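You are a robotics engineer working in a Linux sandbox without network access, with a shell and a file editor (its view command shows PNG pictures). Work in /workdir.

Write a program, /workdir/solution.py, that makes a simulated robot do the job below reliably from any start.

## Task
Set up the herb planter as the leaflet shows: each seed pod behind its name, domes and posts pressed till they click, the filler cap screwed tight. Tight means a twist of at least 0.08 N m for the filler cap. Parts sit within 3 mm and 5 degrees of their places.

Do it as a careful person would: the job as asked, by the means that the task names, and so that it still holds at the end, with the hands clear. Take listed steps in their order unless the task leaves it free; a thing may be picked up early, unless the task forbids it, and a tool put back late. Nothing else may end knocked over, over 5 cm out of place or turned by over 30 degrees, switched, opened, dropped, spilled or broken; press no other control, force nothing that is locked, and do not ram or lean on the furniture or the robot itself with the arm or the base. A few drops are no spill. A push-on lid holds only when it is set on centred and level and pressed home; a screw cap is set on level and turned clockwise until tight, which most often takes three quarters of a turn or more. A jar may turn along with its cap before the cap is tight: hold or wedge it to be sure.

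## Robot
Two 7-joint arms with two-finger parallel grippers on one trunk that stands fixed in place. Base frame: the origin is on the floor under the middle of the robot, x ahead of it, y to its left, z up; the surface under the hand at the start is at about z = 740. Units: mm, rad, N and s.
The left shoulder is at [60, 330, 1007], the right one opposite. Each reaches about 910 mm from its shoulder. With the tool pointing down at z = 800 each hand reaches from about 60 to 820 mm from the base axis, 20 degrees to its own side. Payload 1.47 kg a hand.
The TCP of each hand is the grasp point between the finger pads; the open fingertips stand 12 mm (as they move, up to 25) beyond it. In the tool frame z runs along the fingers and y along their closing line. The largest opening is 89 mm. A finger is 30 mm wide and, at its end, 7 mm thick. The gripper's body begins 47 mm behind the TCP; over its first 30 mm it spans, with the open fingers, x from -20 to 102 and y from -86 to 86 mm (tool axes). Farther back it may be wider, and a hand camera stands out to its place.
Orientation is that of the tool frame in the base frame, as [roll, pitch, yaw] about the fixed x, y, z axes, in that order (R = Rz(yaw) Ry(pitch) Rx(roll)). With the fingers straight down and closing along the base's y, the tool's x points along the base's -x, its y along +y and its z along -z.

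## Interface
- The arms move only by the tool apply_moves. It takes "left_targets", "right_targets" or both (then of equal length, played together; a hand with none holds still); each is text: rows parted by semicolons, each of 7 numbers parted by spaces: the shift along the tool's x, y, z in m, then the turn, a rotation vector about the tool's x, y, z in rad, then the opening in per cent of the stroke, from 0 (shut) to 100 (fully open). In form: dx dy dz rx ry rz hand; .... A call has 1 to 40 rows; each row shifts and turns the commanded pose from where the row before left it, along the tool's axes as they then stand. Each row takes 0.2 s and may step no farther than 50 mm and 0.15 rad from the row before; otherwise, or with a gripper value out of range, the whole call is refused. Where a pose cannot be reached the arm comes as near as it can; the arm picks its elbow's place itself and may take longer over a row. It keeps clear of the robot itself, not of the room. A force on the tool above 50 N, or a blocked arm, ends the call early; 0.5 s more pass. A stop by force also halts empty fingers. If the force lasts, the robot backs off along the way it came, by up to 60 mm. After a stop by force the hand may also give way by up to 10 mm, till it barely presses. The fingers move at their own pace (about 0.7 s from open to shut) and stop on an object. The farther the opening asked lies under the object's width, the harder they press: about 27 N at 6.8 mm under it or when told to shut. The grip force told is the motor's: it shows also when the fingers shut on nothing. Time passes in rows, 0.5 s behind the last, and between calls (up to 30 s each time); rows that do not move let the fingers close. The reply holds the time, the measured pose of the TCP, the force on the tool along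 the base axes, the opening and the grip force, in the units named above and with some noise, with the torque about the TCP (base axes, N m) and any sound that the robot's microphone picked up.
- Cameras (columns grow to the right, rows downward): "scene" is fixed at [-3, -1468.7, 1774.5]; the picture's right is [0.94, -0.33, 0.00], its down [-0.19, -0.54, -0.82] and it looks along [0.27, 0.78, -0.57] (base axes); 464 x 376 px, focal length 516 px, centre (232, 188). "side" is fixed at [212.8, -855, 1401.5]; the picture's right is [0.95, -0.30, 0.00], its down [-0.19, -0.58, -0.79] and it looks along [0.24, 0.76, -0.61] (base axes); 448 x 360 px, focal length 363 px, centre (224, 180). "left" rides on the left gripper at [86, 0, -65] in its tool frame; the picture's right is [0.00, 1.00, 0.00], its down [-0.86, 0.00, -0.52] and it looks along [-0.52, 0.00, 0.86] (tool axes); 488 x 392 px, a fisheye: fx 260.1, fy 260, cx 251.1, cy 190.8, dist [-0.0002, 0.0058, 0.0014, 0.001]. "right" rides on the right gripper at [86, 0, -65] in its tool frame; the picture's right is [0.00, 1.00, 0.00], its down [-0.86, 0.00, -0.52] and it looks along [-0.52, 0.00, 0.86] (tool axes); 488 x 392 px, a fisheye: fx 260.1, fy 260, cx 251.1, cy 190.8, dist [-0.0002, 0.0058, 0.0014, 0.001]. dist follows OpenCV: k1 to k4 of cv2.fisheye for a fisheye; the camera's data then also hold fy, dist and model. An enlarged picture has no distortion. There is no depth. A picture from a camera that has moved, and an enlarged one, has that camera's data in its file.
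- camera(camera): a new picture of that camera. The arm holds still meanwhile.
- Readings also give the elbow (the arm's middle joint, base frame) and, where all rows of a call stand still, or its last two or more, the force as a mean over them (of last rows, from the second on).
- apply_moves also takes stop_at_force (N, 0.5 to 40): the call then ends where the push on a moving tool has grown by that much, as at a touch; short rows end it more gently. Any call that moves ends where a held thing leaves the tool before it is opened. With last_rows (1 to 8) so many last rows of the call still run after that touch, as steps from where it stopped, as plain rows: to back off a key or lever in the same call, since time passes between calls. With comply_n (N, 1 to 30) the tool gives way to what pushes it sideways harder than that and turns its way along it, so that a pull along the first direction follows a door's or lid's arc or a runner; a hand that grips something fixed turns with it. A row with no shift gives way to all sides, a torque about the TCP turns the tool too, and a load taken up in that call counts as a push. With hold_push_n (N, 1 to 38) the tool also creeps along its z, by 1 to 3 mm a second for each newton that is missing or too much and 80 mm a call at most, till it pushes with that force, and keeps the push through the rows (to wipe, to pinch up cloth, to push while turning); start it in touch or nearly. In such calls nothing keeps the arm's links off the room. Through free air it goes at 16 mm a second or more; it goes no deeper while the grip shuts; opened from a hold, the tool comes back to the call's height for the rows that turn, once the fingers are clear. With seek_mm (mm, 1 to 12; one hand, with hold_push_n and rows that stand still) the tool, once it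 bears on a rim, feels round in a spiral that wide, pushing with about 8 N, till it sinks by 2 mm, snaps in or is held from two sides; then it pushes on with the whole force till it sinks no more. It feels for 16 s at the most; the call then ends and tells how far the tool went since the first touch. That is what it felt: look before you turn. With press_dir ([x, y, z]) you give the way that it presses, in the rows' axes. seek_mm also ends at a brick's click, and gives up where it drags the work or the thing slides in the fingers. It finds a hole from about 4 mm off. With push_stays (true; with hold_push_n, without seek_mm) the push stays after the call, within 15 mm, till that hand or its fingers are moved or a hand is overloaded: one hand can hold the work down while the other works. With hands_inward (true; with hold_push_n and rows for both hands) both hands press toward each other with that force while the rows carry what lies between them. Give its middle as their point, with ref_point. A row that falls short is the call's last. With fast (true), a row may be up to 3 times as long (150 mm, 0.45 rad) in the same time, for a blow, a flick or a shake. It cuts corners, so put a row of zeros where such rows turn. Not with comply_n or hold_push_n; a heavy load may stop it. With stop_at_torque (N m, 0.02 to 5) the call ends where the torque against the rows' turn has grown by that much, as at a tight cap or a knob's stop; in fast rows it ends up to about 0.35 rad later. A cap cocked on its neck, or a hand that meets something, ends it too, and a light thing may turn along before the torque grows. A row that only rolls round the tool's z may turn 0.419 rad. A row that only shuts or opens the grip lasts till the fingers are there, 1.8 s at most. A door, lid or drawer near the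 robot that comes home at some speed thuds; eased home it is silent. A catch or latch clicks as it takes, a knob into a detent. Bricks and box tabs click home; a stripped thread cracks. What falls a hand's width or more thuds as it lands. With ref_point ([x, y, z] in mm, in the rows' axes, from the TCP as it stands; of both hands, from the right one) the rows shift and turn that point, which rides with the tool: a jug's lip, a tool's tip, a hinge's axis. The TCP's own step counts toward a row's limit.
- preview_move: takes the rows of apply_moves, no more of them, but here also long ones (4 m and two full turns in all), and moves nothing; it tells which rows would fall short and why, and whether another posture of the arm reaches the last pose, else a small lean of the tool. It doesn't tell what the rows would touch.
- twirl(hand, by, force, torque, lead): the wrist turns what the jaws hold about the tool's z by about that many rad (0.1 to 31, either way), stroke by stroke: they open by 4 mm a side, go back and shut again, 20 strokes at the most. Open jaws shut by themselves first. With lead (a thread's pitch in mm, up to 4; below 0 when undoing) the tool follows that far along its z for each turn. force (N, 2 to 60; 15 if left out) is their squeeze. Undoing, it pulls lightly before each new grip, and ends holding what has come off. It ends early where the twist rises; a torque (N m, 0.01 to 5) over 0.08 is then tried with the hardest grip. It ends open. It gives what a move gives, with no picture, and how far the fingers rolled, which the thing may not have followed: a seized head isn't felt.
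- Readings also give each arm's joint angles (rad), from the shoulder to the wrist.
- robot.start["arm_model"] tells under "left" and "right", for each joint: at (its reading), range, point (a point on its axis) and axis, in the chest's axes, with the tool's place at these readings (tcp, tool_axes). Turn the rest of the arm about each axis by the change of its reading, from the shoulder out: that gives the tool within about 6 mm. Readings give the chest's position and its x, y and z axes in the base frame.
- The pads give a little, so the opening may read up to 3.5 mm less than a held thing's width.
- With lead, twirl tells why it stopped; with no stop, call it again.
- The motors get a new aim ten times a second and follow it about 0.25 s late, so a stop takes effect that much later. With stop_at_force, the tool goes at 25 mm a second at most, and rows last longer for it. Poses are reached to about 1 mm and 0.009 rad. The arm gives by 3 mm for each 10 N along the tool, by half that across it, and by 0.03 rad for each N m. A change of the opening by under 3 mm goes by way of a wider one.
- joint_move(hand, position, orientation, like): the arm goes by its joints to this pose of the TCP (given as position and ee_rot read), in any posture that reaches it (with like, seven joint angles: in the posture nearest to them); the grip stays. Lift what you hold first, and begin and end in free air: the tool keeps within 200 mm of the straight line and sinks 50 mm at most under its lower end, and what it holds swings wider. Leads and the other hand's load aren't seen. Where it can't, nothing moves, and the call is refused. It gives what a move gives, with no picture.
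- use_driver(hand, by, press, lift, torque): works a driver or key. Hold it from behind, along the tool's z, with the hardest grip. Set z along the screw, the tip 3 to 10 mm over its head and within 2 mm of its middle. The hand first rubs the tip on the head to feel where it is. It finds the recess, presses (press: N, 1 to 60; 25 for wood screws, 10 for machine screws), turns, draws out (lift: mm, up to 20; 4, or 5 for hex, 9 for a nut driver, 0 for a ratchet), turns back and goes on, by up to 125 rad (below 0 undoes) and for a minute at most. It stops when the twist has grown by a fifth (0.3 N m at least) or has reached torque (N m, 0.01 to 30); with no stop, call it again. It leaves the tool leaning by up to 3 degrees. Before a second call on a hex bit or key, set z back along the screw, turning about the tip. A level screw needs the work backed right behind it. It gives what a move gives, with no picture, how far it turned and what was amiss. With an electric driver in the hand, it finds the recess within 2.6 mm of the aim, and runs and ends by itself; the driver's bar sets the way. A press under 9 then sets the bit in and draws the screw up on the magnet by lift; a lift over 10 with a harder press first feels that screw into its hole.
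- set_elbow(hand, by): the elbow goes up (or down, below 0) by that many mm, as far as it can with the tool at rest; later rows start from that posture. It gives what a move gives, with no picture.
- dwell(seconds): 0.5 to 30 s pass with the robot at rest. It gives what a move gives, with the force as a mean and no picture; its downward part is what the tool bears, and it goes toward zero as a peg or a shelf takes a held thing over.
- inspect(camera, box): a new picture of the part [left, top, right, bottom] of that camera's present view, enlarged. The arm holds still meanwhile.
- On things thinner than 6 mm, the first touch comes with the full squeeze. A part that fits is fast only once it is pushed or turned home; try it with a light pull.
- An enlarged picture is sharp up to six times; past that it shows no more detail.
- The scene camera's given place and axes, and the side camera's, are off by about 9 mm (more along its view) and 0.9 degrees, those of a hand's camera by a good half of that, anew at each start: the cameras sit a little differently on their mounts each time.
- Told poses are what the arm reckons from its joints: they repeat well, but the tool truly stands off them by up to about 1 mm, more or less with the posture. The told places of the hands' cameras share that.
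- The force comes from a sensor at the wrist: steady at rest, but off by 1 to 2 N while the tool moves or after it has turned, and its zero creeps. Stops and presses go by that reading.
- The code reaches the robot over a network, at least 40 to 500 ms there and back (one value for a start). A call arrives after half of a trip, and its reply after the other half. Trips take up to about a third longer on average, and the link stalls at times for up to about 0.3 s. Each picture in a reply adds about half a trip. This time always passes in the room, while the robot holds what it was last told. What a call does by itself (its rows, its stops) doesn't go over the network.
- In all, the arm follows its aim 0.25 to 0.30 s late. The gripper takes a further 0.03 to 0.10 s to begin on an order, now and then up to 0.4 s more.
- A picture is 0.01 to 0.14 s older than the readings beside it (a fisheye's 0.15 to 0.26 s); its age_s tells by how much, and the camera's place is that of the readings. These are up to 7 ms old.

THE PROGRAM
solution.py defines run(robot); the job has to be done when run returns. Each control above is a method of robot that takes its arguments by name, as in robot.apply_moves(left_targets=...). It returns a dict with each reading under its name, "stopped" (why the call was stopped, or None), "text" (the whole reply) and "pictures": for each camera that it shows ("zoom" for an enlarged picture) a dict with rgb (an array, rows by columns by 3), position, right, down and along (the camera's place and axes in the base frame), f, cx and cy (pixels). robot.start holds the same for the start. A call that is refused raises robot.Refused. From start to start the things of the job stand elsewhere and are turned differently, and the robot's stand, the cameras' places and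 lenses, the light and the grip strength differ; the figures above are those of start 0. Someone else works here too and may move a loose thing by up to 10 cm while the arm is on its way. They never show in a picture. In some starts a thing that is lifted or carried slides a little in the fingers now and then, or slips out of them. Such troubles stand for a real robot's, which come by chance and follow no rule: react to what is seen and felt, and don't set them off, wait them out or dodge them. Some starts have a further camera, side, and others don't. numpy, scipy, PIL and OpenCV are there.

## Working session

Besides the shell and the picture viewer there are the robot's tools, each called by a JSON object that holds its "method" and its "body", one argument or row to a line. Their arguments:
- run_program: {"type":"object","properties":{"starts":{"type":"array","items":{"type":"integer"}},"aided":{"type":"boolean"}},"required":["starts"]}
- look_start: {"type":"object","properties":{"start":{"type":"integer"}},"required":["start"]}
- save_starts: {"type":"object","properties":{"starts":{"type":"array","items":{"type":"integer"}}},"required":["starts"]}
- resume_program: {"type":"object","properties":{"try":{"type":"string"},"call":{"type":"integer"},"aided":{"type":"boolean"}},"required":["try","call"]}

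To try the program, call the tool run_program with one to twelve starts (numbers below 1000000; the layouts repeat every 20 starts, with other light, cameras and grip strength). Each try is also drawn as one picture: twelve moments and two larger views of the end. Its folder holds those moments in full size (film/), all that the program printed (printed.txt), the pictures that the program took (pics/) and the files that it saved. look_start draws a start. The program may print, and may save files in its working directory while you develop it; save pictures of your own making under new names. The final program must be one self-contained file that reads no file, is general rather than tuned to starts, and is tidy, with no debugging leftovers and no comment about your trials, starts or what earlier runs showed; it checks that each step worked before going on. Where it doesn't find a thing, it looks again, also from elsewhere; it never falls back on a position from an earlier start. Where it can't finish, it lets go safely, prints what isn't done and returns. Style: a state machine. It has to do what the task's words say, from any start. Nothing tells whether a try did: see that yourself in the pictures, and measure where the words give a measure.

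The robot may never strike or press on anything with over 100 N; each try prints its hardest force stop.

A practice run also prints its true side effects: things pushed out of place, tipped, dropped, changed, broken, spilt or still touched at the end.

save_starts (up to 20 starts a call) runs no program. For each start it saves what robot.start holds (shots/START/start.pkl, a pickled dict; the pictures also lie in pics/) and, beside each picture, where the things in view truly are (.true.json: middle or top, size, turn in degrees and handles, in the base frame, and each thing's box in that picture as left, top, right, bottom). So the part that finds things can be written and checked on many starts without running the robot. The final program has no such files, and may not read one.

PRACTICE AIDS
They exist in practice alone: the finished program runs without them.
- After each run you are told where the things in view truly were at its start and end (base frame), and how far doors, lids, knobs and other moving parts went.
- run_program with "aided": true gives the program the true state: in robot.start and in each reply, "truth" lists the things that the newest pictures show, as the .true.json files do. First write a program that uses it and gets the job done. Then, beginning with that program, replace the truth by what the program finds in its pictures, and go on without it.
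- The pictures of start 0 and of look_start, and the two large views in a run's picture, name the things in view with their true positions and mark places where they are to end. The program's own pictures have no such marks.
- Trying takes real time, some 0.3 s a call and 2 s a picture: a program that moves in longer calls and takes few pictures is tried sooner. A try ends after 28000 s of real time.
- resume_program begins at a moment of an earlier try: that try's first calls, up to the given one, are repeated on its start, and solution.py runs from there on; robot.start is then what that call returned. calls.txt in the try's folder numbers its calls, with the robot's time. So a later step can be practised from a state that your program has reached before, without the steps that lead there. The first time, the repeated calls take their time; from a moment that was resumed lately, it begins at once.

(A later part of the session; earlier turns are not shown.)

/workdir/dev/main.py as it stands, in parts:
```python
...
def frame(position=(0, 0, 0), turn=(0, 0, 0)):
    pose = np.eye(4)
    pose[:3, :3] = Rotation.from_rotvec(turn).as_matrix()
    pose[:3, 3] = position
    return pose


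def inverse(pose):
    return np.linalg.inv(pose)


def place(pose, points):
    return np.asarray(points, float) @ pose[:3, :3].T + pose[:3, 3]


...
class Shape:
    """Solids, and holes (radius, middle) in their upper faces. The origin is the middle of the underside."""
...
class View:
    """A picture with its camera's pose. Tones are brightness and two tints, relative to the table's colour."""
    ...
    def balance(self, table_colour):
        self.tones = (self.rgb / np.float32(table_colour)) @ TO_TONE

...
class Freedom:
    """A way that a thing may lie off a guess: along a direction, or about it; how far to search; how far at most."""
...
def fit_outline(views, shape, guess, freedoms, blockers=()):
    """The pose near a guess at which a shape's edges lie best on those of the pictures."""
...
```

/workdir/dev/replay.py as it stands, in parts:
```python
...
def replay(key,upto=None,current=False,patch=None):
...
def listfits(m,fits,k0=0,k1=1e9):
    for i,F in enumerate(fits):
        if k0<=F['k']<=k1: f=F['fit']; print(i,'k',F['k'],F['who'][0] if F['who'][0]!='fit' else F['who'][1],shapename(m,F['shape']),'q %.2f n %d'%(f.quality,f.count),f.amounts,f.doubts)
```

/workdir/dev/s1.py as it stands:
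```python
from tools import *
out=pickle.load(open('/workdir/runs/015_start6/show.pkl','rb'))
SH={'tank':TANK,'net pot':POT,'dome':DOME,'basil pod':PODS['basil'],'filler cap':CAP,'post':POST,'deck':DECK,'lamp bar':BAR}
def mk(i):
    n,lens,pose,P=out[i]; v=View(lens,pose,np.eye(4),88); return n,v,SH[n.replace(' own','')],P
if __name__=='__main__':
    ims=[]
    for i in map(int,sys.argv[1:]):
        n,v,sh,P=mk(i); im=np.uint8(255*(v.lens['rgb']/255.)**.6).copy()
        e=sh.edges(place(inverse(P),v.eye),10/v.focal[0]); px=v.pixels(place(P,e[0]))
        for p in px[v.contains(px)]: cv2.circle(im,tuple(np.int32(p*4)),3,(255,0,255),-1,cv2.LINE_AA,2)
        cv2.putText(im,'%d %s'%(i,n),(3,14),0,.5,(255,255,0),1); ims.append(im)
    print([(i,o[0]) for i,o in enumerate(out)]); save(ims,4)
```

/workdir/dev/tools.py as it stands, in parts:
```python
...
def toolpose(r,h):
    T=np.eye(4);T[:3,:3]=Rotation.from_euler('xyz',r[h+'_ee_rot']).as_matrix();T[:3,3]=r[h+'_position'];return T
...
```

View /workdir/start0/pics/000_scene.png

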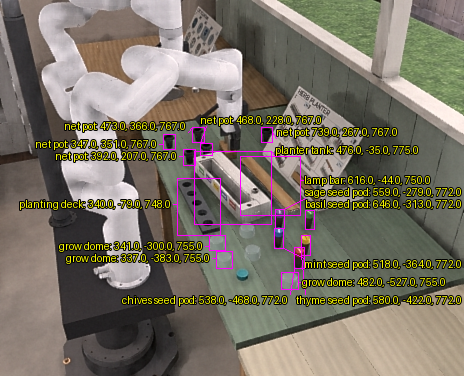

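```bash
cd /workdir; ls runs; ls runs/013_start0 | head; cat dev/tools.py; cat dev/main.py; cat dev/r3.py dev/r1.py dev/calls.py dev/allfits.py; cat runs/013_start7/printed.txt; cat runs/013_start2/printed.txt;  cat runs/013_start3/printed.txt
```

```text
002_start1
003_start0
004_start0
005_start0
006_start0
007_start0
007_start14
007_start18
007_start4
007_start5
007_start9
008_start0
009_start0
010_start0
011_start0
012_start0
013_start0
013_start1
013_start2
013_start3
013_start6
013_start7
014_start6
015_start6
calls.txt
film
film.png
log.pkl
pics
printed.txt
solution.py
import sys, pickle, json, glob, importlib, numpy as np, cv2
src=''.join(open(f).read() for f in sorted(glob.glob('/workdir/dev/src/*.py')))
open('/workdir/dev/main.py','w').write(src)
sys.path.insert(0,'/workdir/dev')
from main import *
import main
np.set_printoptions(suppress=True,linewidth=200,precision=2)
def toolpose(r,h):
    T=np.eye(4);T[:3,:3]=Rotation.from_euler('xyz',r[h+'_ee_rot']).as_matrix();T[:3,3]=r[h+'_position'];return T
def campose(c):
    T=np.eye(4);T[:3,:3]=Rotation.from_matrix(np.array([c['right'],c['down'],c['along']]).T).as_matrix();T[:3,3]=c['position'];return T
def tabcol(v):
    g=np.stack(np.meshgrid(np.arange(300,700,12.),np.arange(-550,450,12.),[740.]),-1).reshape(-1,3)
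    g=g[v.sees(g)]; c=v.sample(v.rgb,v.pixels(g)[None])[0]
    green=c[:,1]/(c[:,0]+c[:,2]+10); lo,hi=np.percentile(green,[50,90])
    return np.median(c[(green>=lo)&(green<=hi)],0)
def draw(v,items,scale=2,img=None):
    im=cv2.resize(v.lens['rgb'],None,fx=scale,fy=scale,interpolation=cv2.INTER_CUBIC) if img is None else img
    for shape,pose,label in items:
        e=shape.edges(place(inverse(pose),v.eye),3/v.focal[0]); px=v.pixels(place(pose,e[0]))
        for p in px[v.contains(px)]: cv2.circle(im,tuple(np.int32((p+.5)*scale*4-2)),2,(255,0,255),-1,cv2.LINE_AA,2)
        c=(v.pixels(pose[:3,3])*scale).astype(int); cv2.putText(im,label,tuple(c),0,.45,(255,255,0),1,cv2.LINE_AA)
    return im
def save(ims,cols,f='/workdir/dev/v.png'):
    H=max(i.shape[0] for i in ims);W=max(i.shape[1] for i in ims)
    ims=[np.pad(i,((0,H-i.shape[0]),(0,W-i.shape[1]),(0,0))) for i in ims]; ims+=[ims[0]*0]*(-len(ims)%cols)
    cv2.imwrite(f,np.vstack([np.hstack(ims[r:r+cols]) for r in range(0,len(ims),cols)])[...,::-1])
"""Sets up the herb planter in the leaflet's order: filler cap, deck, net pots, seed pods, domes, posts, lamp bar.

The hand cameras are calibrated on the tank and on the fingers. Parts are found by their colour and measured by
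fitting their outlines. A state machine takes each part through find, pick, carry, seat and check.
Units are mm, rad and N; poses are 4 x 4 matrices.
"""
import itertools
import math
from dataclasses import dataclass, field
from functools import cached_property

import cv2
import numpy as np
from scipy.optimize import least_squares, linear_sum_assignment
from scipy.spatial import ConvexHull
from scipy.spatial.transform import Rotation

X, Y, Z = np.eye(3)
HANDS = ("right", "left")


class Trouble(Exception):
    """A step did not go as it should."""


# ---------------------------------------------------------------- poses

def frame(position=(0, 0, 0), turn=(0, 0, 0)):
    pose = np.eye(4)
    pose[:3, :3] = Rotation.from_rotvec(turn).as_matrix()
    pose[:3, 3] = position
    return pose


def inverse(pose):
    return np.linalg.inv(pose)


def place(pose, points):
    return np.asarray(points, float) @ pose[:3, :3].T + pose[:3, 3]


def shifted(pose, shift):
    return frame(shift) @ pose


def unit(vectors):
    return vectors / (np.linalg.norm(vectors, axis=-1, keepdims=True) + 1e-12)


def wrap(angle):
    return (angle + math.pi) % math.tau - math.pi


def heading(pose):
    return math.atan2(pose[1, 0], pose[0, 0])


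def tilt(pose):
    return math.acos(np.clip(pose[2, 2], -1, 1))


def turn_between(first, second):
    """The rotation vector, in the first pose's axes, that leads to the second."""
    return Rotation.from_matrix(first[:3, :3].T @ second[:3, :3]).as_rotvec()


# ---------------------------------------------------------------- shapes

# A colour is its red, green and blue relative to the table's, then the least and most light that falls on it.
COLOURS = {
    "white": (2.16, 1.93, 2.14, 0.72, 1.2),
    "paper": (1.80, 1.60, 1.78, 0.55, 1.3),
    "slate": (0.87, 0.82, 0.95, 0.55, 1.25),
    "black": (0.37, 0.34, 0.39, 0.1, 1.45),
    "peat": (0.42, 0.33, 0.35, 0.2, 1.4),
    "finger": (0.42, 0.38, 0.42, 0.1, 1.3),
    "wood": (1.58, 1.20, 1.02, 0.5, 1.25),
    "metal": (1.10, 1.00, 1.10, 0.6, 2.4),
    "clear": (1.65, 1.66, 1.90, 0.9, 1.1),
    "teal": (0.66, 1.25, 1.48, 0.5, 1.25),
    "basil": (0.90, 1.37, 0.90, 0.55, 1.25),
    "sage": (1.15, 0.74, 1.49, 0.55, 1.25),
    "thyme": (1.95, 1.50, 0.62, 0.55, 1.25),
    "mint": (0.70, 1.03, 1.80, 0.55, 1.25),
    "chives": (1.80, 0.64, 0.68, 0.55, 1.25),
}
HERBS = ("basil", "sage", "thyme", "mint", "chives")


class Piece:
    """A convex solid of one colour."""

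    def __init__(self, points, colour):
        hull = ConvexHull(points)
        self.colour = colour
        self.points = hull.points[hull.vertices]
        self.middle = self.points.mean(0)
        self.radius = np.linalg.norm(self.points - self.middle, axis=1).max()
        self.planes = np.unique(hull.equations.round(6), axis=0)
        face, corner = np.nonzero(hull.neighbors > np.arange(len(hull.neighbors))[:, None])
        self.sides = hull.equations[np.stack([face, hull.neighbors[face, corner]])]
        self.ends = hull.points[[hull.simplices[face, (corner + k) % 3] for k in (1, 2)]]

    def outline(self, eye, grain):
        """Points of the silhouette, about an angle `grain` apart, with their tangents and outward directions."""
        facing = self.sides[..., :3] @ eye + self.sides[..., 3] > 0
        first, second = self.ends[:, facing[0] != facing[1]]
        span = np.linalg.norm(unit(first - eye) - unit(second - eye), axis=1)
        marks = np.concatenate([[0], np.cumsum(span)])
        along = np.arange(grain / 2, marks[-1], grain)
        edge = np.searchsorted(marks, along) - 1
        share = ((along - marks[edge]) / span[edge])[:, None]
        points = first[edge] + share * (second - first)[edge]
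        tangents = unit(second - first)[edge]
        outward = unit(np.cross(tangents, points - eye))
        return points, tangents, outward * np.sign(((points - self.middle) * outward).sum(1))[:, None]

    def entry(self, eye, points):
        """Where the ray to each point enters the solid, as a share of the way to it; infinite where it misses."""
        rays = points - eye
        result = np.full(len(points), np.inf)
        toward = self.middle - eye
        near = toward @ toward - (rays @ toward) ** 2 / (rays * rays).sum(1) < self.radius ** 2
        if not near.any():
            return result
        slope = rays[near] @ self.planes[:, :3].T + 1e-12
        share = -(self.planes[:, :3] @ eye + self.planes[:, 3]) / slope
        enter = np.where(slope < 0, share, -np.inf).max(1)
        leave = np.where(slope > 0, share, np.inf).min(1)
        result[near] = np.where((enter < leave) & (leave > 0), enter, np.inf)
        return result


def block(xs, ys, zs, colour, bevel=0.0):
    corners = np.array(list(itertools.product(xs, ys, zs)), float)
    inward = -bevel * np.sign(corners - corners.mean(0))
    return Piece(np.vstack([corners + inward * (1 - axis) for axis in np.eye(3)]), colour)


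def ring(radius, middle, count=40):
    angles = np.arange(count) * math.tau / count
    return np.stack([np.cos(angles), np.sin(angles), 0 * angles], 1) * radius + middle


def lathe(profile, colour, at=(0, 0)):
    """A round solid from (height, radius) pairs."""
    return Piece(np.vstack([ring(radius, (*at, height)) for height, radius in profile]), colour)


@dataclass(eq=False)
class Shape:
    """Solids, and holes (radius, middle) in their upper faces. The origin is the middle of the underside."""
    pieces: list
    holes: list = field(default_factory=list)

    def __post_init__(self):
        self.points = np.vstack([piece.points for piece in self.pieces])
        self.low, self.high = self.points.min(0), self.points.max(0)
        self.height = self.high[2]
        self.middle, self.radius = (self.low + self.high) / 2, np.linalg.norm(self.high - self.low) / 2
        self.round = abs(self.high[0] - self.high[1]) < 1

    @cached_property
    def surface(self):
        """Points spread over the surface, to measure distances from."""
        spacing = 4.0 if (self.high - self.low).max() < 100 else 7.0
        found = []
        for piece in self.pieces:
            for a, b, c in piece.points[ConvexHull(piece.points).simplices]:
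                shares = np.linspace(0, 1, 2 + int(max(np.linalg.norm([b - a, c - a, c - b], axis=1)) / spacing))
                u, v = (share.reshape(-1, 1) for share in np.meshgrid(shares, shares))
                found.append((a + u * (b - a) + v * (c - a))[(u + v <= 1).ravel()])
        points = np.vstack(found)
        points = points[np.argsort(-points[:, 2], kind="stable")]
        return points[np.unique(np.floor(points / spacing), axis=0, return_index=True)[1]]

    def edges(self, eye, grain):
        """The edges seen from `eye`: points, tangents, outward directions and the colours just inside."""
        found = []
        for piece in self.pieces:
            points, tangents, outward = piece.outline(eye, grain)
            seen = np.ones(len(points), bool)
            for other in self.pieces:
                if other is not piece:
                    limit = np.inf if other.colour == piece.colour else 1
                    seen &= other.entry(eye, points + 0.6 * outward) >= limit
            found.append((points[seen], tangents[seen], outward[seen], [piece.colour] * seen.sum()))
        for radius, middle in self.holes:
            count = int(math.tau * radius / (grain * np.linalg.norm(eye - middle))) + 8
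            points = ring(radius, middle, count)
            outward = unit(middle - points)
            seen = ((outward * unit(eye - points)).sum(1) < 0.2) & (eye[2] > middle[2])
            found.append((points[seen], np.cross(Z, outward)[seen], outward[seen],
                          [self.pieces[0].colour] * seen.sum()))
        return [np.concatenate([part[k] for part in found]) for k in range(4)]


# The tank's x runs from its name tags to its back, its y to the left.
TANK_TOP = 60.0
TROUGH_X = -20.66
NECK = (34.3, -115.0)
NECK_TOP = 70.9
POST_YS = (-172.0, 172.0)
SLOT_YS = (120.0, 60.0, 0.0, -60.0, -120.0)
TAG_HEIGHT = 40.0
STAND_YS = (-28.0, 28.0)
POST_SHOULDER = 164.0

TANK = Shape([block((-55, 14), (-186, 186), (0, TANK_TOP), "white", 0.2),
              block((13, 55), (-186, 186), (0, TANK_TOP), "white", 0.9),
              lathe([(TANK_TOP - 1, 12.2), (NECK_TOP - 1, 12.2), (NECK_TOP, 11.2)], "white", NECK)],
             [(8.15, (TROUGH_X, y, TANK_TOP)) for y in POST_YS] + [(8.55, (*NECK, NECK_TOP))])
DECK = Shape([block((-29, 29), (-154, 154), (0, 16), "slate")], [(17.3, (0, y, 16)) for y in SLOT_YS])
BAR = Shape([block((-24, 24), (-186, 186), (13, 20), "wood", 1.0), block((-24, 24), (-186, 186), (0, 13), "metal")])
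STAND = Shape([block((-23.4, 23.4), (-51.6, 51.6), (0, 33.3), "wood", 0.3)])
POST = Shape([lathe([(0, 6.5), (2, 8), (POST_SHOULDER, 8)], "metal"),
              lathe([(POST_SHOULDER, 5.6), (175.5, 5.6), (178, 4.0)], "metal")])
CAP = Shape([lathe([(0, 16.8), (15, 16.8)], "teal")])
POT = Shape([lathe([(0, 11.3), (1.5, 12.5), (42, 16.3)], "black"), lathe([(42, 23.5), (45, 23.5)], "black"),
             lathe([(45, 19.5), (52, 19.5), (53.5, 18)], "black")])
PODS = {herb: Shape([lathe([(47, 13.35), (62, 13.35), (63, 12.4)], herb),
                     lathe([(0, 8.6), (2, 9.7), (42, 13.2), (47, 13.2)], "peat")]) for herb in HERBS}
DOME = Shape([lathe([(0, 23.4), (27, 23.4), (29.8, 22.2), (31, 19.5)], "clear")])
LEAFLET = Shape([Piece([(x + dx, y, z) for x, z in ((0, 1), (146, 266)) for dx in (0, 2) for y in (-210, 210)], "paper")])


@dataclass(eq=False)
class Thing:
    name: str
    shape: Shape
    pose: np.ndarray

    @property
    def position(self):
        return self.pose[:3, 3]


def surface_points(things):
    return np.vstack([np.zeros((0, 3)), *(place(thing.pose, thing.shape.surface) for thing in things)])


def fingertip(width):
    """How far the fingertips stand beyond the TCP: they swing on links."""
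    return math.sqrt(55 ** 2 - (width / 2 - 8.5) ** 2) - 29.75


def gripper_boxes(width):
    """The hand as boxes (x, y and z ranges) in the tool frame."""
    half, tip = width / 2, fingertip(width)
    knuckle = 52 + 0.77 * half
    boxes = [((-26, 26), (-52, 52), (-85, -47)), ((-57, 40), (-52, 52), (-150, -83)),
             ((72, 108), (-16, 16), (-95, -54)), ((35, 80), (-8, 8), (-128, -88))]
    for side in (-1, 1):
        boxes += [((-16, 16), (side * half, side * (half + 7.5)), (tip - 16, tip)),
                  ((-16, 16), (side * half, side * (half + 12.5)), (tip - 42, tip - 16)),
                  ((-19, 19), (side * (half - 3), side * (half + 24)), (tip - 58, tip - 38)),
                  ((-10, 10), (side * 45, side * knuckle), (-90, tip - 58))]
    return boxes


def finger_edges(width):
    """Points on the fingers' straight edges as the hand's camera sees them, in the form of Shape.edges."""
    half, tip = width / 2, fingertip(width)
    found = []
    for side in (-1, 1):
        for first, second, outward in (((-14.3, half, tip - 7), (-14.3, half, tip - 34), -X),
                                       ((-10, half, tip - 1.4), (10, half, tip - 1.4), Z),
                                       ((16, half + 7, tip - 4), (16, half + 7, tip - 13), Y),
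                                       ((16, half + 8.1, tip - 19), (16, half + 8.1, tip - 34), Y)):
            points = np.linspace(first, second, 14) * (1, side, 1)
            found.append((points, np.tile(unit(points[-1] - points[0]), (14, 1)),
                          np.tile(outward * (1, side, 1), (14, 1)), ["finger"] * 14))
    return [np.concatenate([part[k] for part in found]) for k in range(4)]


# ---------------------------------------------------------------- vision

WORK_XS, WORK_YS = (150.0, 960.0), (-720.0, 640.0)
TO_TONE = np.array([[1 / 3, 1 / 3, 1 / 3], [1.2, -1.2, 0], [0, -1.2, 1.2]], np.float32).T


def soft_step(value):
    return 0.5 + 0.5 * np.tanh(value)


def unlikeness(tones, colour):
    """How far tones lie from a colour in any light that it may have."""
    *rgb, dimmest, brightest = COLOURS[colour]
    tone = np.float32(rgb) @ TO_TONE
    light = np.clip(tones @ tone / (tone @ tone), dimmest, brightest)
    return np.linalg.norm(tones - light[..., None] * tone, axis=-1)


def likeness(tones, colour):
    """From 0 to 1: whether tones show a colour rather than the table, in light or in shade."""
    if colour == "clear":
        tint = (tones[..., 2] - 0.5 * tones[..., 1]) / np.maximum(tones[..., 0], 0.5)
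        return (soft_step((tint - 0.05) / 0.03) * soft_step((0.3 - tint) / 0.05)
                * soft_step((tones[..., 0] - 1.0) / 0.12) * soft_step((tones[..., 1] + 0.25) / 0.05))
    from_table = np.linalg.norm(tones - np.clip(tones[..., :1], 0.6, 1.3) * np.float32(X), axis=-1)
< truncated lines 360-1186 >
...    return -np.inf
            room = arm.clearance(pose, kind.width + SPARE, points)
            span, roll, _ = arm.posture(raised)
            return min(room, 12) - 8 * max(3 - room, 0) - 0.1 * max(span - 590, 0) - 0.5 * roll ** 2

        for lean in kind.leans:
            drop = kind.drop and kind.drop + 16 * abs(math.sin(lean))
            yaws = np.radians(np.arange(0, 360, 15) if part.shape.round else (90, 270))
            grips = [grip_pose(kind, yaw, lean) for yaw in yaws]
            seat = shifted(self.seat_pose(job), Z * drop)
            taking = np.array([merit(part.pose @ grip, around_part, HOVER) for grip in grips])
            if taking.max() == -np.inf:
                continue
            giving = np.array([merit(seat @ grip, around_seat, HOVER) for grip in grips])
            across = 3 * np.abs(np.sin(yaws)) * (kind is not CAP_KIND)
            rolls = [np.array([arm.posture(pose @ grip)[1] for grip in grips]) for pose in (part.pose, seat)]
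            total = taking[:, None] + giving + across - 0.7 * np.abs(rolls[0][:, None] - rolls[1]) - 20 * abs(lean)
            take, give = np.unravel_index(total.argmax(), total.shape)
            if total.max() > -np.inf:
                yield total.max(), Plan(arm, part, grips[take], yaws[give] - yaws[take], drop)
            if total.max() > 18 - 20 * abs(lean):
                return

    # ---- states: taking stock

    def calibrate(self):
        """Finds the tank, and from several sides of it how each hand's camera is mounted."""
        first = self.arms[self.setbacks % 2]
        view = self.look(first, (520, first.sign * 60, 770), 0.3, 63, 430)
        fits = [fit_outline([view], TANK, guess, on_table(guess, 14, 0.06, 10.0))
                for guess in itertools.islice(candidates([view], TANK, first.table, ()), 3)]
        if max((fit.quality for fit in fits), default=0) < 0.3:
            raise Trouble("it is not in view")
        tank, self.views = max(fits, key=lambda fit: fit.quality).pose, []
        for arm in (first, self.other(first)):
            views = [self.look(arm, place(tank, (0, arm.sign * 60, 50)), yaw, elevation, 330)
                     for yaw, elevation in ((0.35, 55), (1.57, 80), (3.14, 80), (4.71, 70))]
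            mount, tank, quality = calibrate(views, arm.mount, tank)
            if quality < 0.8:
                raise Trouble("its pictures do not agree")
            arm.mount, arm.table = mount, tank[2, 3]
            self.views += views + self.look_aside(arm, tank)
        scene = Scene(tank)
        self.scene, self.jobs = scene, list_jobs(scene.read_tags(self.views))
        return self.survey

    def scan(self):
        """Takes new pictures of the whole table with both hands."""
        tank, self.views, self.plan = self.scene.tank.pose, [], None
        for arm in sorted(self.arms, key=lambda arm: abs(arm.pose[1, 3])):
            self.views += [self.look(arm, place(tank, (x, arm.sign * 80, 30)), yaw, 80, 380)
                           for x, yaw in ((-80, 1.2), (80, 3.14))] + self.look_aside(arm, tank)
        self.scene.loose = [thing for thing in self.scene.loose if thing.shape is LEAFLET]
        self.scene.locate_tank(self.views)
        return self.survey

    def survey(self):
        """Finds the loose things."""
        scene = self.scene
        for name, shape, count in scene.missing():
            scene.search(self.views, name, shape, count)
        for stand in scene.named("stand"):
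            for y in STAND_YS:
                post = Thing("post", POST, stand.pose @ frame((0, y, 4)))
                if scene.fit(self.views, post, standing(post, 2)).quality > 0.35:
                    scene.loose.append(post)
        missing = [name for name, _, _ in scene.missing()]
        if not scene.named(self.job.name) or missing and not self.setbacks:
            raise Trouble("not found: " + ", ".join(missing))
        return self.choose

    def choose(self):
        """Picks the part, the hand and the grip that suit the next job best."""
        if not self.jobs:
            return self.finish
        rated = [way for part in self.scene.named(self.job.name) for arm in self.arms for way in self.ways(part, arm)]
        if not rated:
            raise Trouble("there is none that a hand can take to its place")
        self.plan = max(rated, key=lambda way: way[0])[1]
        return self.find

    # ---- states: one part

    def find(self):
        """Hovers over the part and measures where it stands."""
        arm, part = self.plan.arm, self.plan.part
        arm.opening = self.job.kind.width + SPARE
        self.go(arm, shifted(part.pose @ self.plan.grip, Z * HOVER))
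        guide = self.scene.named("stand")[0] if part.shape is POST else part
        fit = self.scene.fit([arm.view()], guide, standing(guide, 6, 0.5))
        if fit.quality < 0.5:
            raise Trouble("it is not where it was")
        self.scene.move(guide, fit.pose)
        return self.pick

    def pick(self):
        """Lowers the fingers round the part, shuts them and lifts it."""
        arm, part, kind = self.plan.arm, self.plan.part, self.job.kind
        goal = part.pose @ self.plan.grip
        arm.settle(shifted(goal, Z * (min(part.shape.height - kind.tips, 23) + 4)))
        if arm.slide(goal, 4, rest=1, stop_at_force=5):
            raise Trouble("the fingers met something")
        arm.grip(0)
        if not arm.holds(kind.width):
            raise Trouble(f"the fingers shut to {arm.width:.0f} mm")
        self.scene.loose.remove(part)
        arm.load = Thing(part.name, part.shape, inverse(arm.pose) @ part.pose)
        arm.load.pose[1, 3] = 0
        if stopped := arm.slide(shifted(arm.aim, Z * HOVER), 17):
            raise Trouble(stopped)
        return self.carry

    def carry(self):
        self.go(self.plan.arm, self.hand_for_seat(self.job.kind.entry + 28))
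        return self.align if self.plan.part.shape.round else self.watch

    def measure_load(self, view):
        """Corrects how the part lies in the hand, where it may have slid and turned between the fingers."""
        arm, tool = self.plan.arm, view.tool
        pose = tool @ arm.load.pose
        grip = place(pose, Z * self.job.kind.hold)
        for play in (1, 4):
            freedoms = [Freedom(tool[:3, 0], 3 * play, 1.5 * play), Freedom(tool[:3, 1], 0, 0.4),
                        Freedom(tool[:3, 2], 3 * play, play), Freedom(tool[:3, 1], 0.06 * play, 0.015 * play ** 2, grip)]
            fit = fit_outline([view], arm.load.shape, pose, freedoms)
            if fit.quality > 0.6:
                break
        if fit.quality < 0.4:
            raise Trouble("it cannot be made out between the fingers")
        arm.load.pose = inverse(tool) @ fit.pose

    def align(self):
        """Measures a small part and what takes it in one picture of the hand that holds it."""
        arm, base = self.plan.arm, self.job.base
        view = arm.view()
        self.measure_load(view)
        self.scene.follow_tank([view], arm.things()[1:])
        if base:
            fit = self.scene.fit([view], base.part, [Freedom(X, 0, 0.7), Freedom(Y, 0, 0.7)], arm.things()[1:])
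            if fit.quality > 0.5:
                base.part.pose = fit.pose
        return self.approach

    def watch(self):
        """A long part hides the tank from the hand that holds it, so the other hand measures both."""
        arm = self.plan.arm
        views = self.look_on()
        body, part = arm.things()
        self.scene.follow_tank(views, (body, part))
        across, along, up = part.pose[:3, :3].T
        middle = place(part.pose, Z * self.job.kind.hold)
        freedoms = [Freedom(across, 0, 1.5), Freedom(along, 12, 6.0), Freedom(up, 5, 3.0),
                    Freedom(across, 0.1, 0.1, middle), Freedom(up, 0, 0.006, middle)]
        fit = self.scene.fit(views, part, freedoms, [body])
        if fit.quality < 0.5:
            raise Trouble("the other hand cannot make it out")
        arm.load.pose = inverse(arm.pose) @ fit.pose
        return self.approach

    def approach(self):
        """Brings the part just over its seat."""
        kind = self.job.kind
        self.plan.arm.settle(self.hand_for_seat(kind.entry + 3), 10)
        return self.screw if kind is CAP_KIND else self.press if kind.clicks else self.lower

    def lower(self):
        self.plan.arm.slide(self.hand_for_seat(self.plan.drop or -2.5), 3, rest=1, stop_at_force=5)
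        if self.height() > self.plan.drop + 3:
            raise Trouble("it caught on the way down")
        return self.release

    def press(self):
        arm = self.plan.arm
        arm.heard = ""
        for depth, force in ((10, 25), (14, 38)):
            arm.slide(self.hand_for_seat(-depth), 1.5, rest=1, stop_at_force=force)
            if "snap" in arm.heard or "click" in arm.heard:
                return self.release
            if self.height() > 4:
                raise Trouble("it caught on the way down")
        raise Trouble("it did not click")

    def screw(self):
        arm = self.plan.arm
        arm.slide(self.hand_for_seat(-2), 1.5, rest=1, stop_at_force=4)
        if self.height() > 8:
            raise Trouble("it caught on the neck")
        for _ in range(3):
            stopped = arm.call("twirl", hand=arm.side, by=20, force=15, torque=CAP_TORQUE, lead=2.5)
            arm.track()
            if stopped and "torque asked" in stopped:
                return self.release
        raise Trouble("it does not get tight")

    def release(self):
        arm, job = self.plan.arm, self.job
        arm.grip(job.kind.width + 10)
        job.part, arm.load = Thing(job.name, arm.load.shape, self.seat_pose(job)), None
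        arm.slide(shifted(arm.aim, Z * HOVER), 17, rest=2)
        return self.check

    def check(self):
        """Looks whether the part sits in its place."""
        part = self.job.part
        fit = self.scene.fit([self.plan.arm.view()], part, [Freedom(X, 2, 0.7), Freedom(Y, 2, 0.7), Freedom(Z, 8, 5.0)])
        if fit.quality < 0.4 or fit.amounts[2] > 4:
            raise Trouble("it does not sit in its place")
        self.scene.seated.append(part)
        self.jobs.pop(0)
        self.plan, self.setbacks = None, 0
        return self.choose

    # ---- states: setbacks and the end

    def recover(self):
        """Backs the working hand off, and goes on with what it still holds or else from a new look at the table."""
        for arm in self.arms:
            arm.call("dwell", seconds=1.0)
            arm.track()
        if self.plan is None:
            return self.scan if self.scene else self.calibrate
        arm, kind = self.plan.arm, self.job.kind
        if not (arm.load and arm.holds(kind.width)):
            arm.load = None
            arm.grip(max(arm.width, kind.width) + 10)
        rise = self.scene.table + kind.seat + kind.entry + kind.hold + 45 - arm.pose[2, 3]
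        if rise > 0:
            arm.slide(arm.within_reach(shifted(arm.aim, Z * rise)), 10, stop_at_force=15)
        if not arm.load:
            return self.scan
        self.scene.locate_tank(self.look_on(), arm.things())
        return self.carry

    def give_up(self):
        print("Not done:", ", ".join(job.name for job in self.jobs) or "everything")
        return None

    def finish(self):
        for arm in self.arms:
            arm.park(self.obstacles(arm))
        print("The planter is set up.")
        return None


def run(robot):
    Planter(robot).run()
from replay import *
m,R,P,fits,views=replay(sys.argv[1])
ks=list(map(int,sys.argv[2:]))
listfits(m,[F for F in fits if F['k'] in ks])
ims=[]
for F in fits:
    if F['k'] in ks: ims.append(cv2.resize(showfit(m,F,2,False),None,fx=.66,fy=.66,interpolation=cv2.INTER_AREA))
save(ims,3)
from replay import *
m,R,P,fits,views=replay(sys.argv[1])
k0,k1=int(sys.argv[2]),int(sys.argv[3])
listfits(m,fits,k0,k1)
ims=[showfit(m,F,3) for F in fits if k0<=F['k']<=k1]
ims=[cv2.resize(i,None,fx=min(1,390/max(i.shape[:2])),fy=min(1,390/max(i.shape[:2])),interpolation=cv2.INTER_AREA) for i in ims]
save(ims,5)
from replay import *
R=Fake(sys.argv[1]); k0,k1=int(sys.argv[2]),int(sys.argv[3])
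for k,(n,a,r) in enumerate(R.log):
    if not k0<=k<=k1: continue
    if isinstance(r,str): print(k,n,'REFUSED',r); continue
    if n in('camera','inspect'): print(k,n,a); continue
    h=a.get('hand') or ('left' if 'left_targets' in a else 'right'); rows=a.get(h+'_targets','')
    extra=[l for l in r['text'].split('\n') if not l.startswith(('left','right','chest','time','stopped'))]
    print(k,n[:6],h[0],'t%.0f'%r['time'],rows.count(';')+1,{q:w for q,w in a.items() if 'targets' not in q and q!='hand'} or '',r[h+'_position'],r[h+'_ee_rot'],'w',r[h+'_gripper_width'],'g',r[h+'_grasp_force'],'F',r[h+'_ft_force'],'Tz',r[h+'_wrist_torque'][2],(r['stopped'] or '')[:75],extra or '')
from replay import *
import io,contextlib
def cached(key):
    with contextlib.redirect_stdout(io.StringIO()):
        return replay(key)
if __name__=='__main__':
  for key in sys.argv[2:]:
    m,R,P,fits,views=cached(key)
    for F in fits:
        who=F['who'][0] if F['who'][0]!='fit' else F['who'][1]; f=F['fit']
        if who in sys.argv[1].split(','): print(key[-2:],F['k'],who,shapename(m,F['shape']),'q %.2f'%f.quality,None if f.amounts is None else ' '.join('%.3f'%a if fr.pivot is not None else '%.1f'%a for a,fr in zip(f.amounts,F['fr'])))
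56 lower (deck): it caught on the way down
71 lower (deck): it caught on the way down
86 lower (deck): it caught on the way down
125 carry (net pot): stopped in row 11 (left hand): the held thing left the tool; the commanded pose is now the measured one
185 choose (net pot): there is none that a hand can take to its place
204 survey (net pot): not found: net pot
223 survey (net pot): not found: net pot
242 survey (net pot): not found: net pot
261 survey (net pot): not found: net pot
280 survey (net pot): not found: net pot
299 survey (net pot): not found: net pot
299 Not done: net pot, basil pod, sage pod, thyme pod, mint pod, chives pod, dome, dome, dome, dome, dome, post, post, lamp bar
real 1006 cpu 103 calls 300
52 carry (deck): stopped in row 3 (left hand): the held thing left the tool; the commanded pose is now the measured one
138 carry (net pot): the arm did not get there
146 carry (net pot): the arm did not get there
154 carry (net pot): the arm did not get there
162 carry (net pot): the arm did not get there
170 carry (net pot): the arm did not get there
178 carry (net pot): the arm did not get there
186 carry (net pot): the arm did not get there
186 Not done: net pot, net pot, basil pod, sage pod, thyme pod, mint pod, chives pod, dome, dome, dome, dome, dome, post, post, lamp b
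real 652 cpu 47 calls 187
186 carry (chives pod): stopped in row 10 (right hand): the held thing left the tool; the commanded pose is now the measured one
201 scan (chives pod): the arm did not get there
345 The planter is set up.
real 1024 cpu 46 calls 346
```

```bash
cd /workdir/dev; python s1.py 4 5 6 7 8 9 10 11 12 13 14 15
```

```text
[(0, 'tank'), (1, 'tank'), (2, 'tank'), (3, 'tank'), (4, 'net pot own'), (5, 'net pot'), (6, 'net pot'), (7, 'dome own'), (8, 'dome'), (9, 'dome'), (10, 'basil pod own'), (11, 'basil pod'), (12, 'basil pod'), (13, 'filler cap own'), (14, 'filler cap'), (15, 'filler cap'), (16, 'post own'), (17, 'post'), (18, 'post'), (19, 'post'), (20, 'post'), (21, 'deck'), (22, 'deck'), (23, 'lamp bar'), (24, 'lamp bar')]
```

View /workdir/dev/v.png

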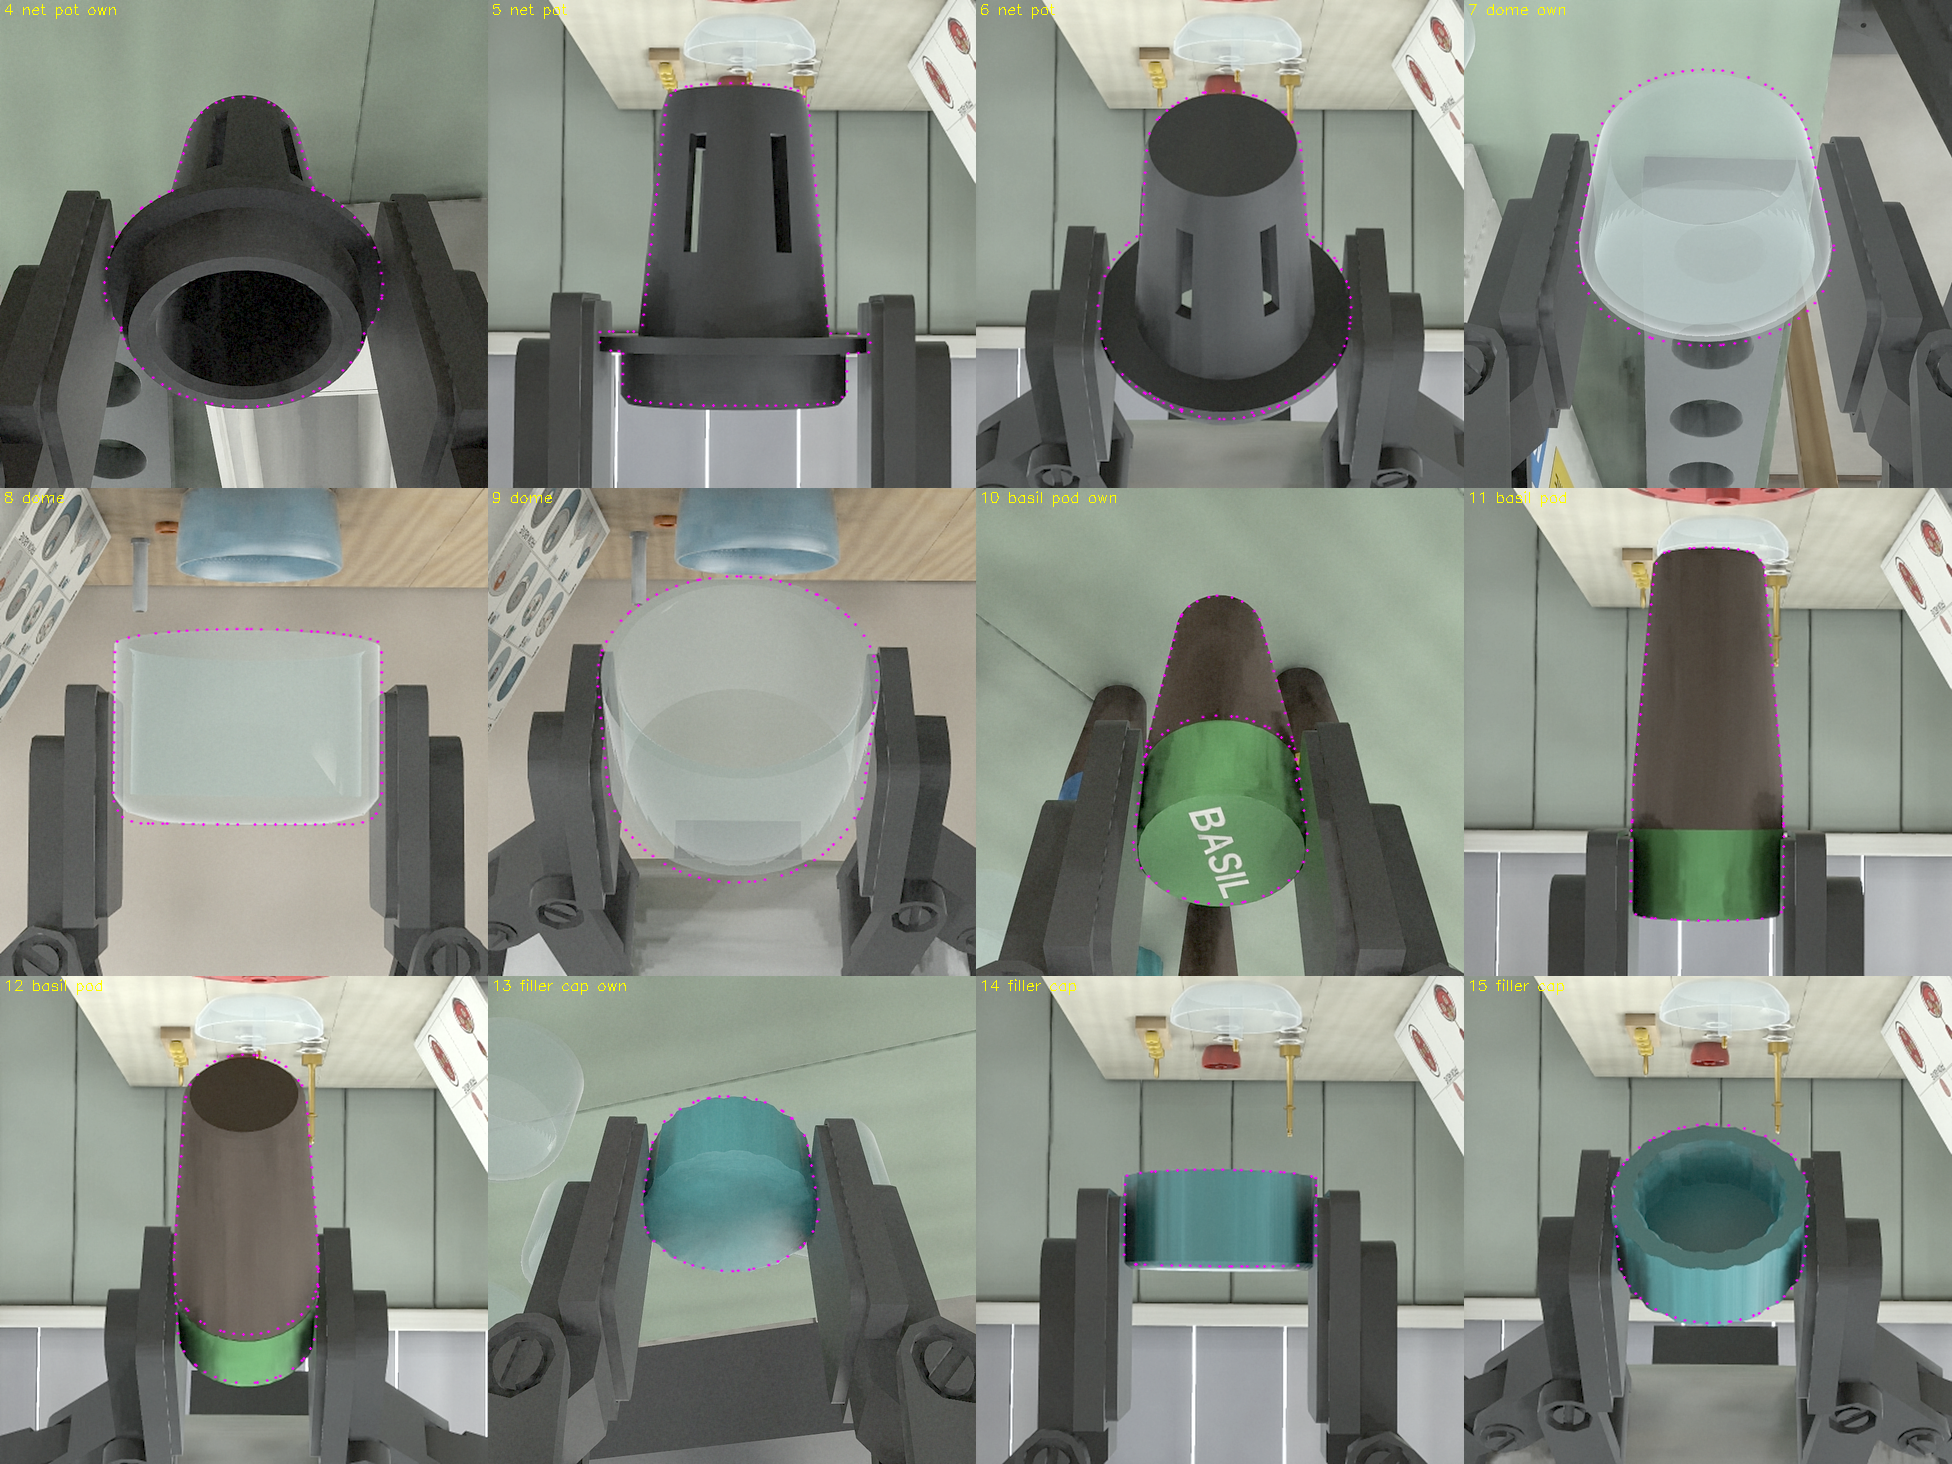

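```bash
cd /workdir/dev; cat > s2.py <<'EOF'
from replay import *
import s1,io,contextlib
with contextlib.redirect_stdout(io.StringIO()): m,R,P,fits,views=replay('015_start6',60)
HOLD={'net pot':43.5,'dome':18,'basil pod':56,'filler cap':10,'post':148}
for i in (4,7,10,13,16):
    n,lens,pose,Pp=s1.out[i]; name=n[:-4]; sh=s1.SH[name]
    k=[k for k,(a,b,r) in enumerate(R.log) if a=='inspect' and np.array_equal(r['pictures']['zoom']['rgb'],lens['rgb'])][0]
    h=R.log[k][1]['camera']; tool=toolpose(R.log[k-1][2],h); arm=[a for a in P.arms if a.side==h][0]
    v=View(lens,tool,inverse(tool)@pose,R.log[k-1][2][h+'_gripper_width']); v.balance(arm.table_colour)
    if name=='net pot': sh=Shape(sh.pieces,[(14.2,(0,0,53.5))])
    print(name,lens['rgb'].shape,lens['f'],R.log[k][1])
    for off in ((0,0,0),(0,4,0),(3,3,.1),(-2,7,-.2)):
        g=place(Pp,Z*HOLD[name]); pose0=frame(g+tool[:3,0]*off[0]-tool[:3,2]*off[1],tool[:3,1]*off[2])@frame(-g)@Pp; g=place(pose0,Z*HOLD[name])
        for play in (1,4):
            fr=[Freedom(tool[:3,0],3*play,1.5*play),Freedom(tool[:3,1],0,.4),Freedom(tool[:3,2],3*play,play),Freedom(tool[:3,1],.06*play,.015*play**2,g)]
            f=fit_outline([v],sh,pose0,fr); e=inverse(tool)@f.pose; e0=inverse(tool)@Pp
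            print('  ',off,play,'q %.2f n %d'%(f.quality,f.count),'foot',(e-e0)[:3,3],'tilt %.3f'%(e[0,2]-e0[0,2]),f.doubts*[1,1,1,100])
EOF
python s2.py
```

```text
net pot (488, 488, 3) 635.5 {'camera': 'right', 'box': [168, 160, 340, 333]}
   (0, 0, 0) 1 q 0.72 n 240 foot [ 0.86  0.14 -0.78] tilt -0.006 [0.25 0.09 0.21 0.58]
   (0, 0, 0) 4 q 0.73 n 239 foot [ 1.06  0.12 -0.88] tilt -0.008 [0.25 0.09 0.21 0.61]
   (0, 4, 0) 1 q 0.71 n 243 foot [ 1.26  0.03 -1.14] tilt -0.005 [0.28 0.1  0.22 0.6 ]
   (0, 4, 0) 4 q 0.74 n 239 foot [ 1.08  0.12 -0.9 ] tilt -0.008 [0.26 0.09 0.21 0.61]
   (3, 3, 0.1) 1 q 0.26 n 238 foot [ 6.5   0.06 -3.12] tilt -0.098 [0.62 0.2  0.49 1.31]
   (3, 3, 0.1) 4 q 0.74 n 239 foot [ 1.08  0.12 -0.9 ] tilt -0.008 [0.26 0.09 0.21 0.61]
   (-2, 7, -0.2) 1 q 0.41 n 239 foot [-7.01  0.12 -6.36] tilt 0.205 [0.46 0.15 0.56 1.14]
   (-2, 7, -0.2) 4 q 0.74 n 239 foot [ 1.08  0.12 -0.91] tilt -0.008 [0.27 0.09 0.21 0.6 ]
dome (488, 488, 3) 613.3 {'camera': 'left', 'box': [173, 180, 345, 352]}
   (0, 0, 0) 1 q 0.66 n 173 foot [-1.09  0.13  1.54] tilt -0.001 [0.43 0.11 0.28 1.34]
   (0, 0, 0) 4 q 0.90 n 174 foot [-1.62  0.24  1.72] tilt -0.030 [0.26 0.11 0.41 2.09]
   (0, 4, 0) 1 q 0.51 n 169 foot [ 1.2  -0.3  -3.07] tilt 0.001 [0.47 0.18 0.62 1.42]
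   (0, 4, 0) 4 q 0.86 n 178 foot [-1.33  0.23  1.42] tilt -0.041 [0.25 0.1  0.41 1.98]
   (3, 3, 0.1) 1 q 0.43 n 168 foot [ 2.88 -0.5  -3.02] tilt -0.098 [0.53 0.2  0.65 1.43]
   (3, 3, 0.1) 4 q 0.86 n 174 foot [-1.3   0.22  1.36] tilt -0.041 [0.25 0.1  0.46 1.96]
   (-2, 7, -0.2) 1 q 0.24 n 185 foot [-4.34 -0.07 -7.55] tilt 0.198 [0.55 0.15 0.38 1.46]
   (-2, 7, -0.2) 4 q 0.97 n 174 foot [-2.3   0.06  2.2 ] tilt -0.010 [0.29 0.1  0.33 2.02]
basil pod (488, 488, 3) 690.4 {'camera': 'right', 'box': [172, 149, 336, 313]}
   (0, 0, 0) 1 q 0.97 n 184 foot [ 0.42 -0.04 -0.17] tilt -0.017 [0.42 0.09 0.32 0.63]
   (0, 0, 0) 4 q 0.95 n 185 foot [ 0.38 -0.02  0.09] tilt -0.024 [0.37 0.09 0.32 0.58]
   (0, 4, 0) 1 q 0.76 n 179 foot [ 1.06 -0.05 -1.49] tilt 0.009 [0.63 0.08 0.41 0.89]
   (0, 4, 0) 4 q 0.95 n 185 foot [ 0.41 -0.02  0.05] tilt -0.024 [0.39 0.09 0.32 0.59]
   (3, 3, 0.1) 1 q 0.49 n 181 foot [ 7.03  0.4  -2.59] tilt -0.102 [0.58 0.17 0.56 1.3 ]
   (3, 3, 0.1) 4 q 0.95 n 185 foot [ 0.41 -0.03  0.05] tilt -0.024 [0.39 0.09 0.31 0.59]
   (-2, 7, -0.2) 1 q 0.31 n 173 foot [-7.75 -0.06 -6.24] tilt 0.197 [0.69 0.2  0.82 1.4 ]
   (-2, 7, -0.2) 4 q 0.95 n 185 foot [ 0.42 -0.03  0.02] tilt -0.023 [0.41 0.09 0.33 0.59]
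filler cap (488, 488, 3) 561.8 {'camera': 'right', 'box': [162, 171, 347, 356]}
   (0, 0, 0) 1 q 0.80 n 188 foot [-0.16  0.12 -0.05] tilt 0.001 [0.37 0.12 0.39 1.28]
   (0, 0, 0) 4 q 0.81 n 188 foot [-0.35  0.13  0.1 ] tilt 0.009 [0.48 0.12 0.57 2.7 ]
   (0, 4, 0) 1 q 0.39 n 189 foot [ 2.04 -0.   -2.94] tilt 0.002 [0.64 0.19 0.82 1.47]
   (0, 4, 0) 4 q 0.80 n 187 foot [-0.08  0.11 -0.15] tilt 0.002 [0.43 0.13 0.58 2.71]
   (3, 3, 0.1) 1 q 0.49 n 187 foot [ 3.5   0.02 -3.14] tilt -0.098 [0.52 0.23 0.56 1.32]
   (3, 3, 0.1) 4 q 0.81 n 188 foot [ 0.03  0.1  -0.25] tilt -0.002 [0.45 0.13 0.64 2.69]
   (-2, 7, -0.2) 1 q 0.07 n 187 foot [-5.21 -0.07 -7.38] tilt 0.200 [1.14 0.29 0.99 1.5 ]
   (-2, 7, -0.2) 4 q 0.12 n 189 foot [-1.58  0.01 -5.23] tilt 0.129 [ 2.03  0.24  2.74 18.53]
post (488, 488, 3) 917.0 {'camera': 'left', 'box': [192, 140, 323, 271]}
   (0, 0, 0) 1 q 0.57 n 84 foot [ 0.24  0.25 -0.  ] tilt -0.001 [1.14 0.15 0.99 1.  ]
   (0, 0, 0) 4 q 0.58 n 84 foot [-0.27  0.25 -0.38] tilt 0.003 [2.36 0.16 3.71 2.12]
   (0, 4, 0) 1 q 0.63 n 84 foot [ 0.62  0.23 -3.98] tilt -0.003 [1.12 0.14 0.98 0.9 ]
   (0, 4, 0) 4 q 0.56 n 87 foot [ 5.81  0.13 -4.16] tilt -0.047 [2.67 0.21 4.   3.14]
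   (3, 3, 0.1) 1 q 0.25 n 79 foot [16.79 -0.37 -3.67] tilt -0.097 [1.42 0.24 1.   1.48]
   (3, 3, 0.1) 4 q 0.50 n 87 foot [ 6.46  0.04 -3.09] tilt -0.044 [2.74 0.22 4.   3.2 ]
   (-2, 7, -0.2) 1 q 0.29 n 71 foot [-30.98  -0.24  -9.89] tilt 0.197 [1.47 0.26 1.   1.49]
   (-2, 7, -0.2) 4 q 0.65 n 84 foot [ 2.73  0.27 -7.77] tilt -0.029 [2.62 0.15 3.62 2.35]
```

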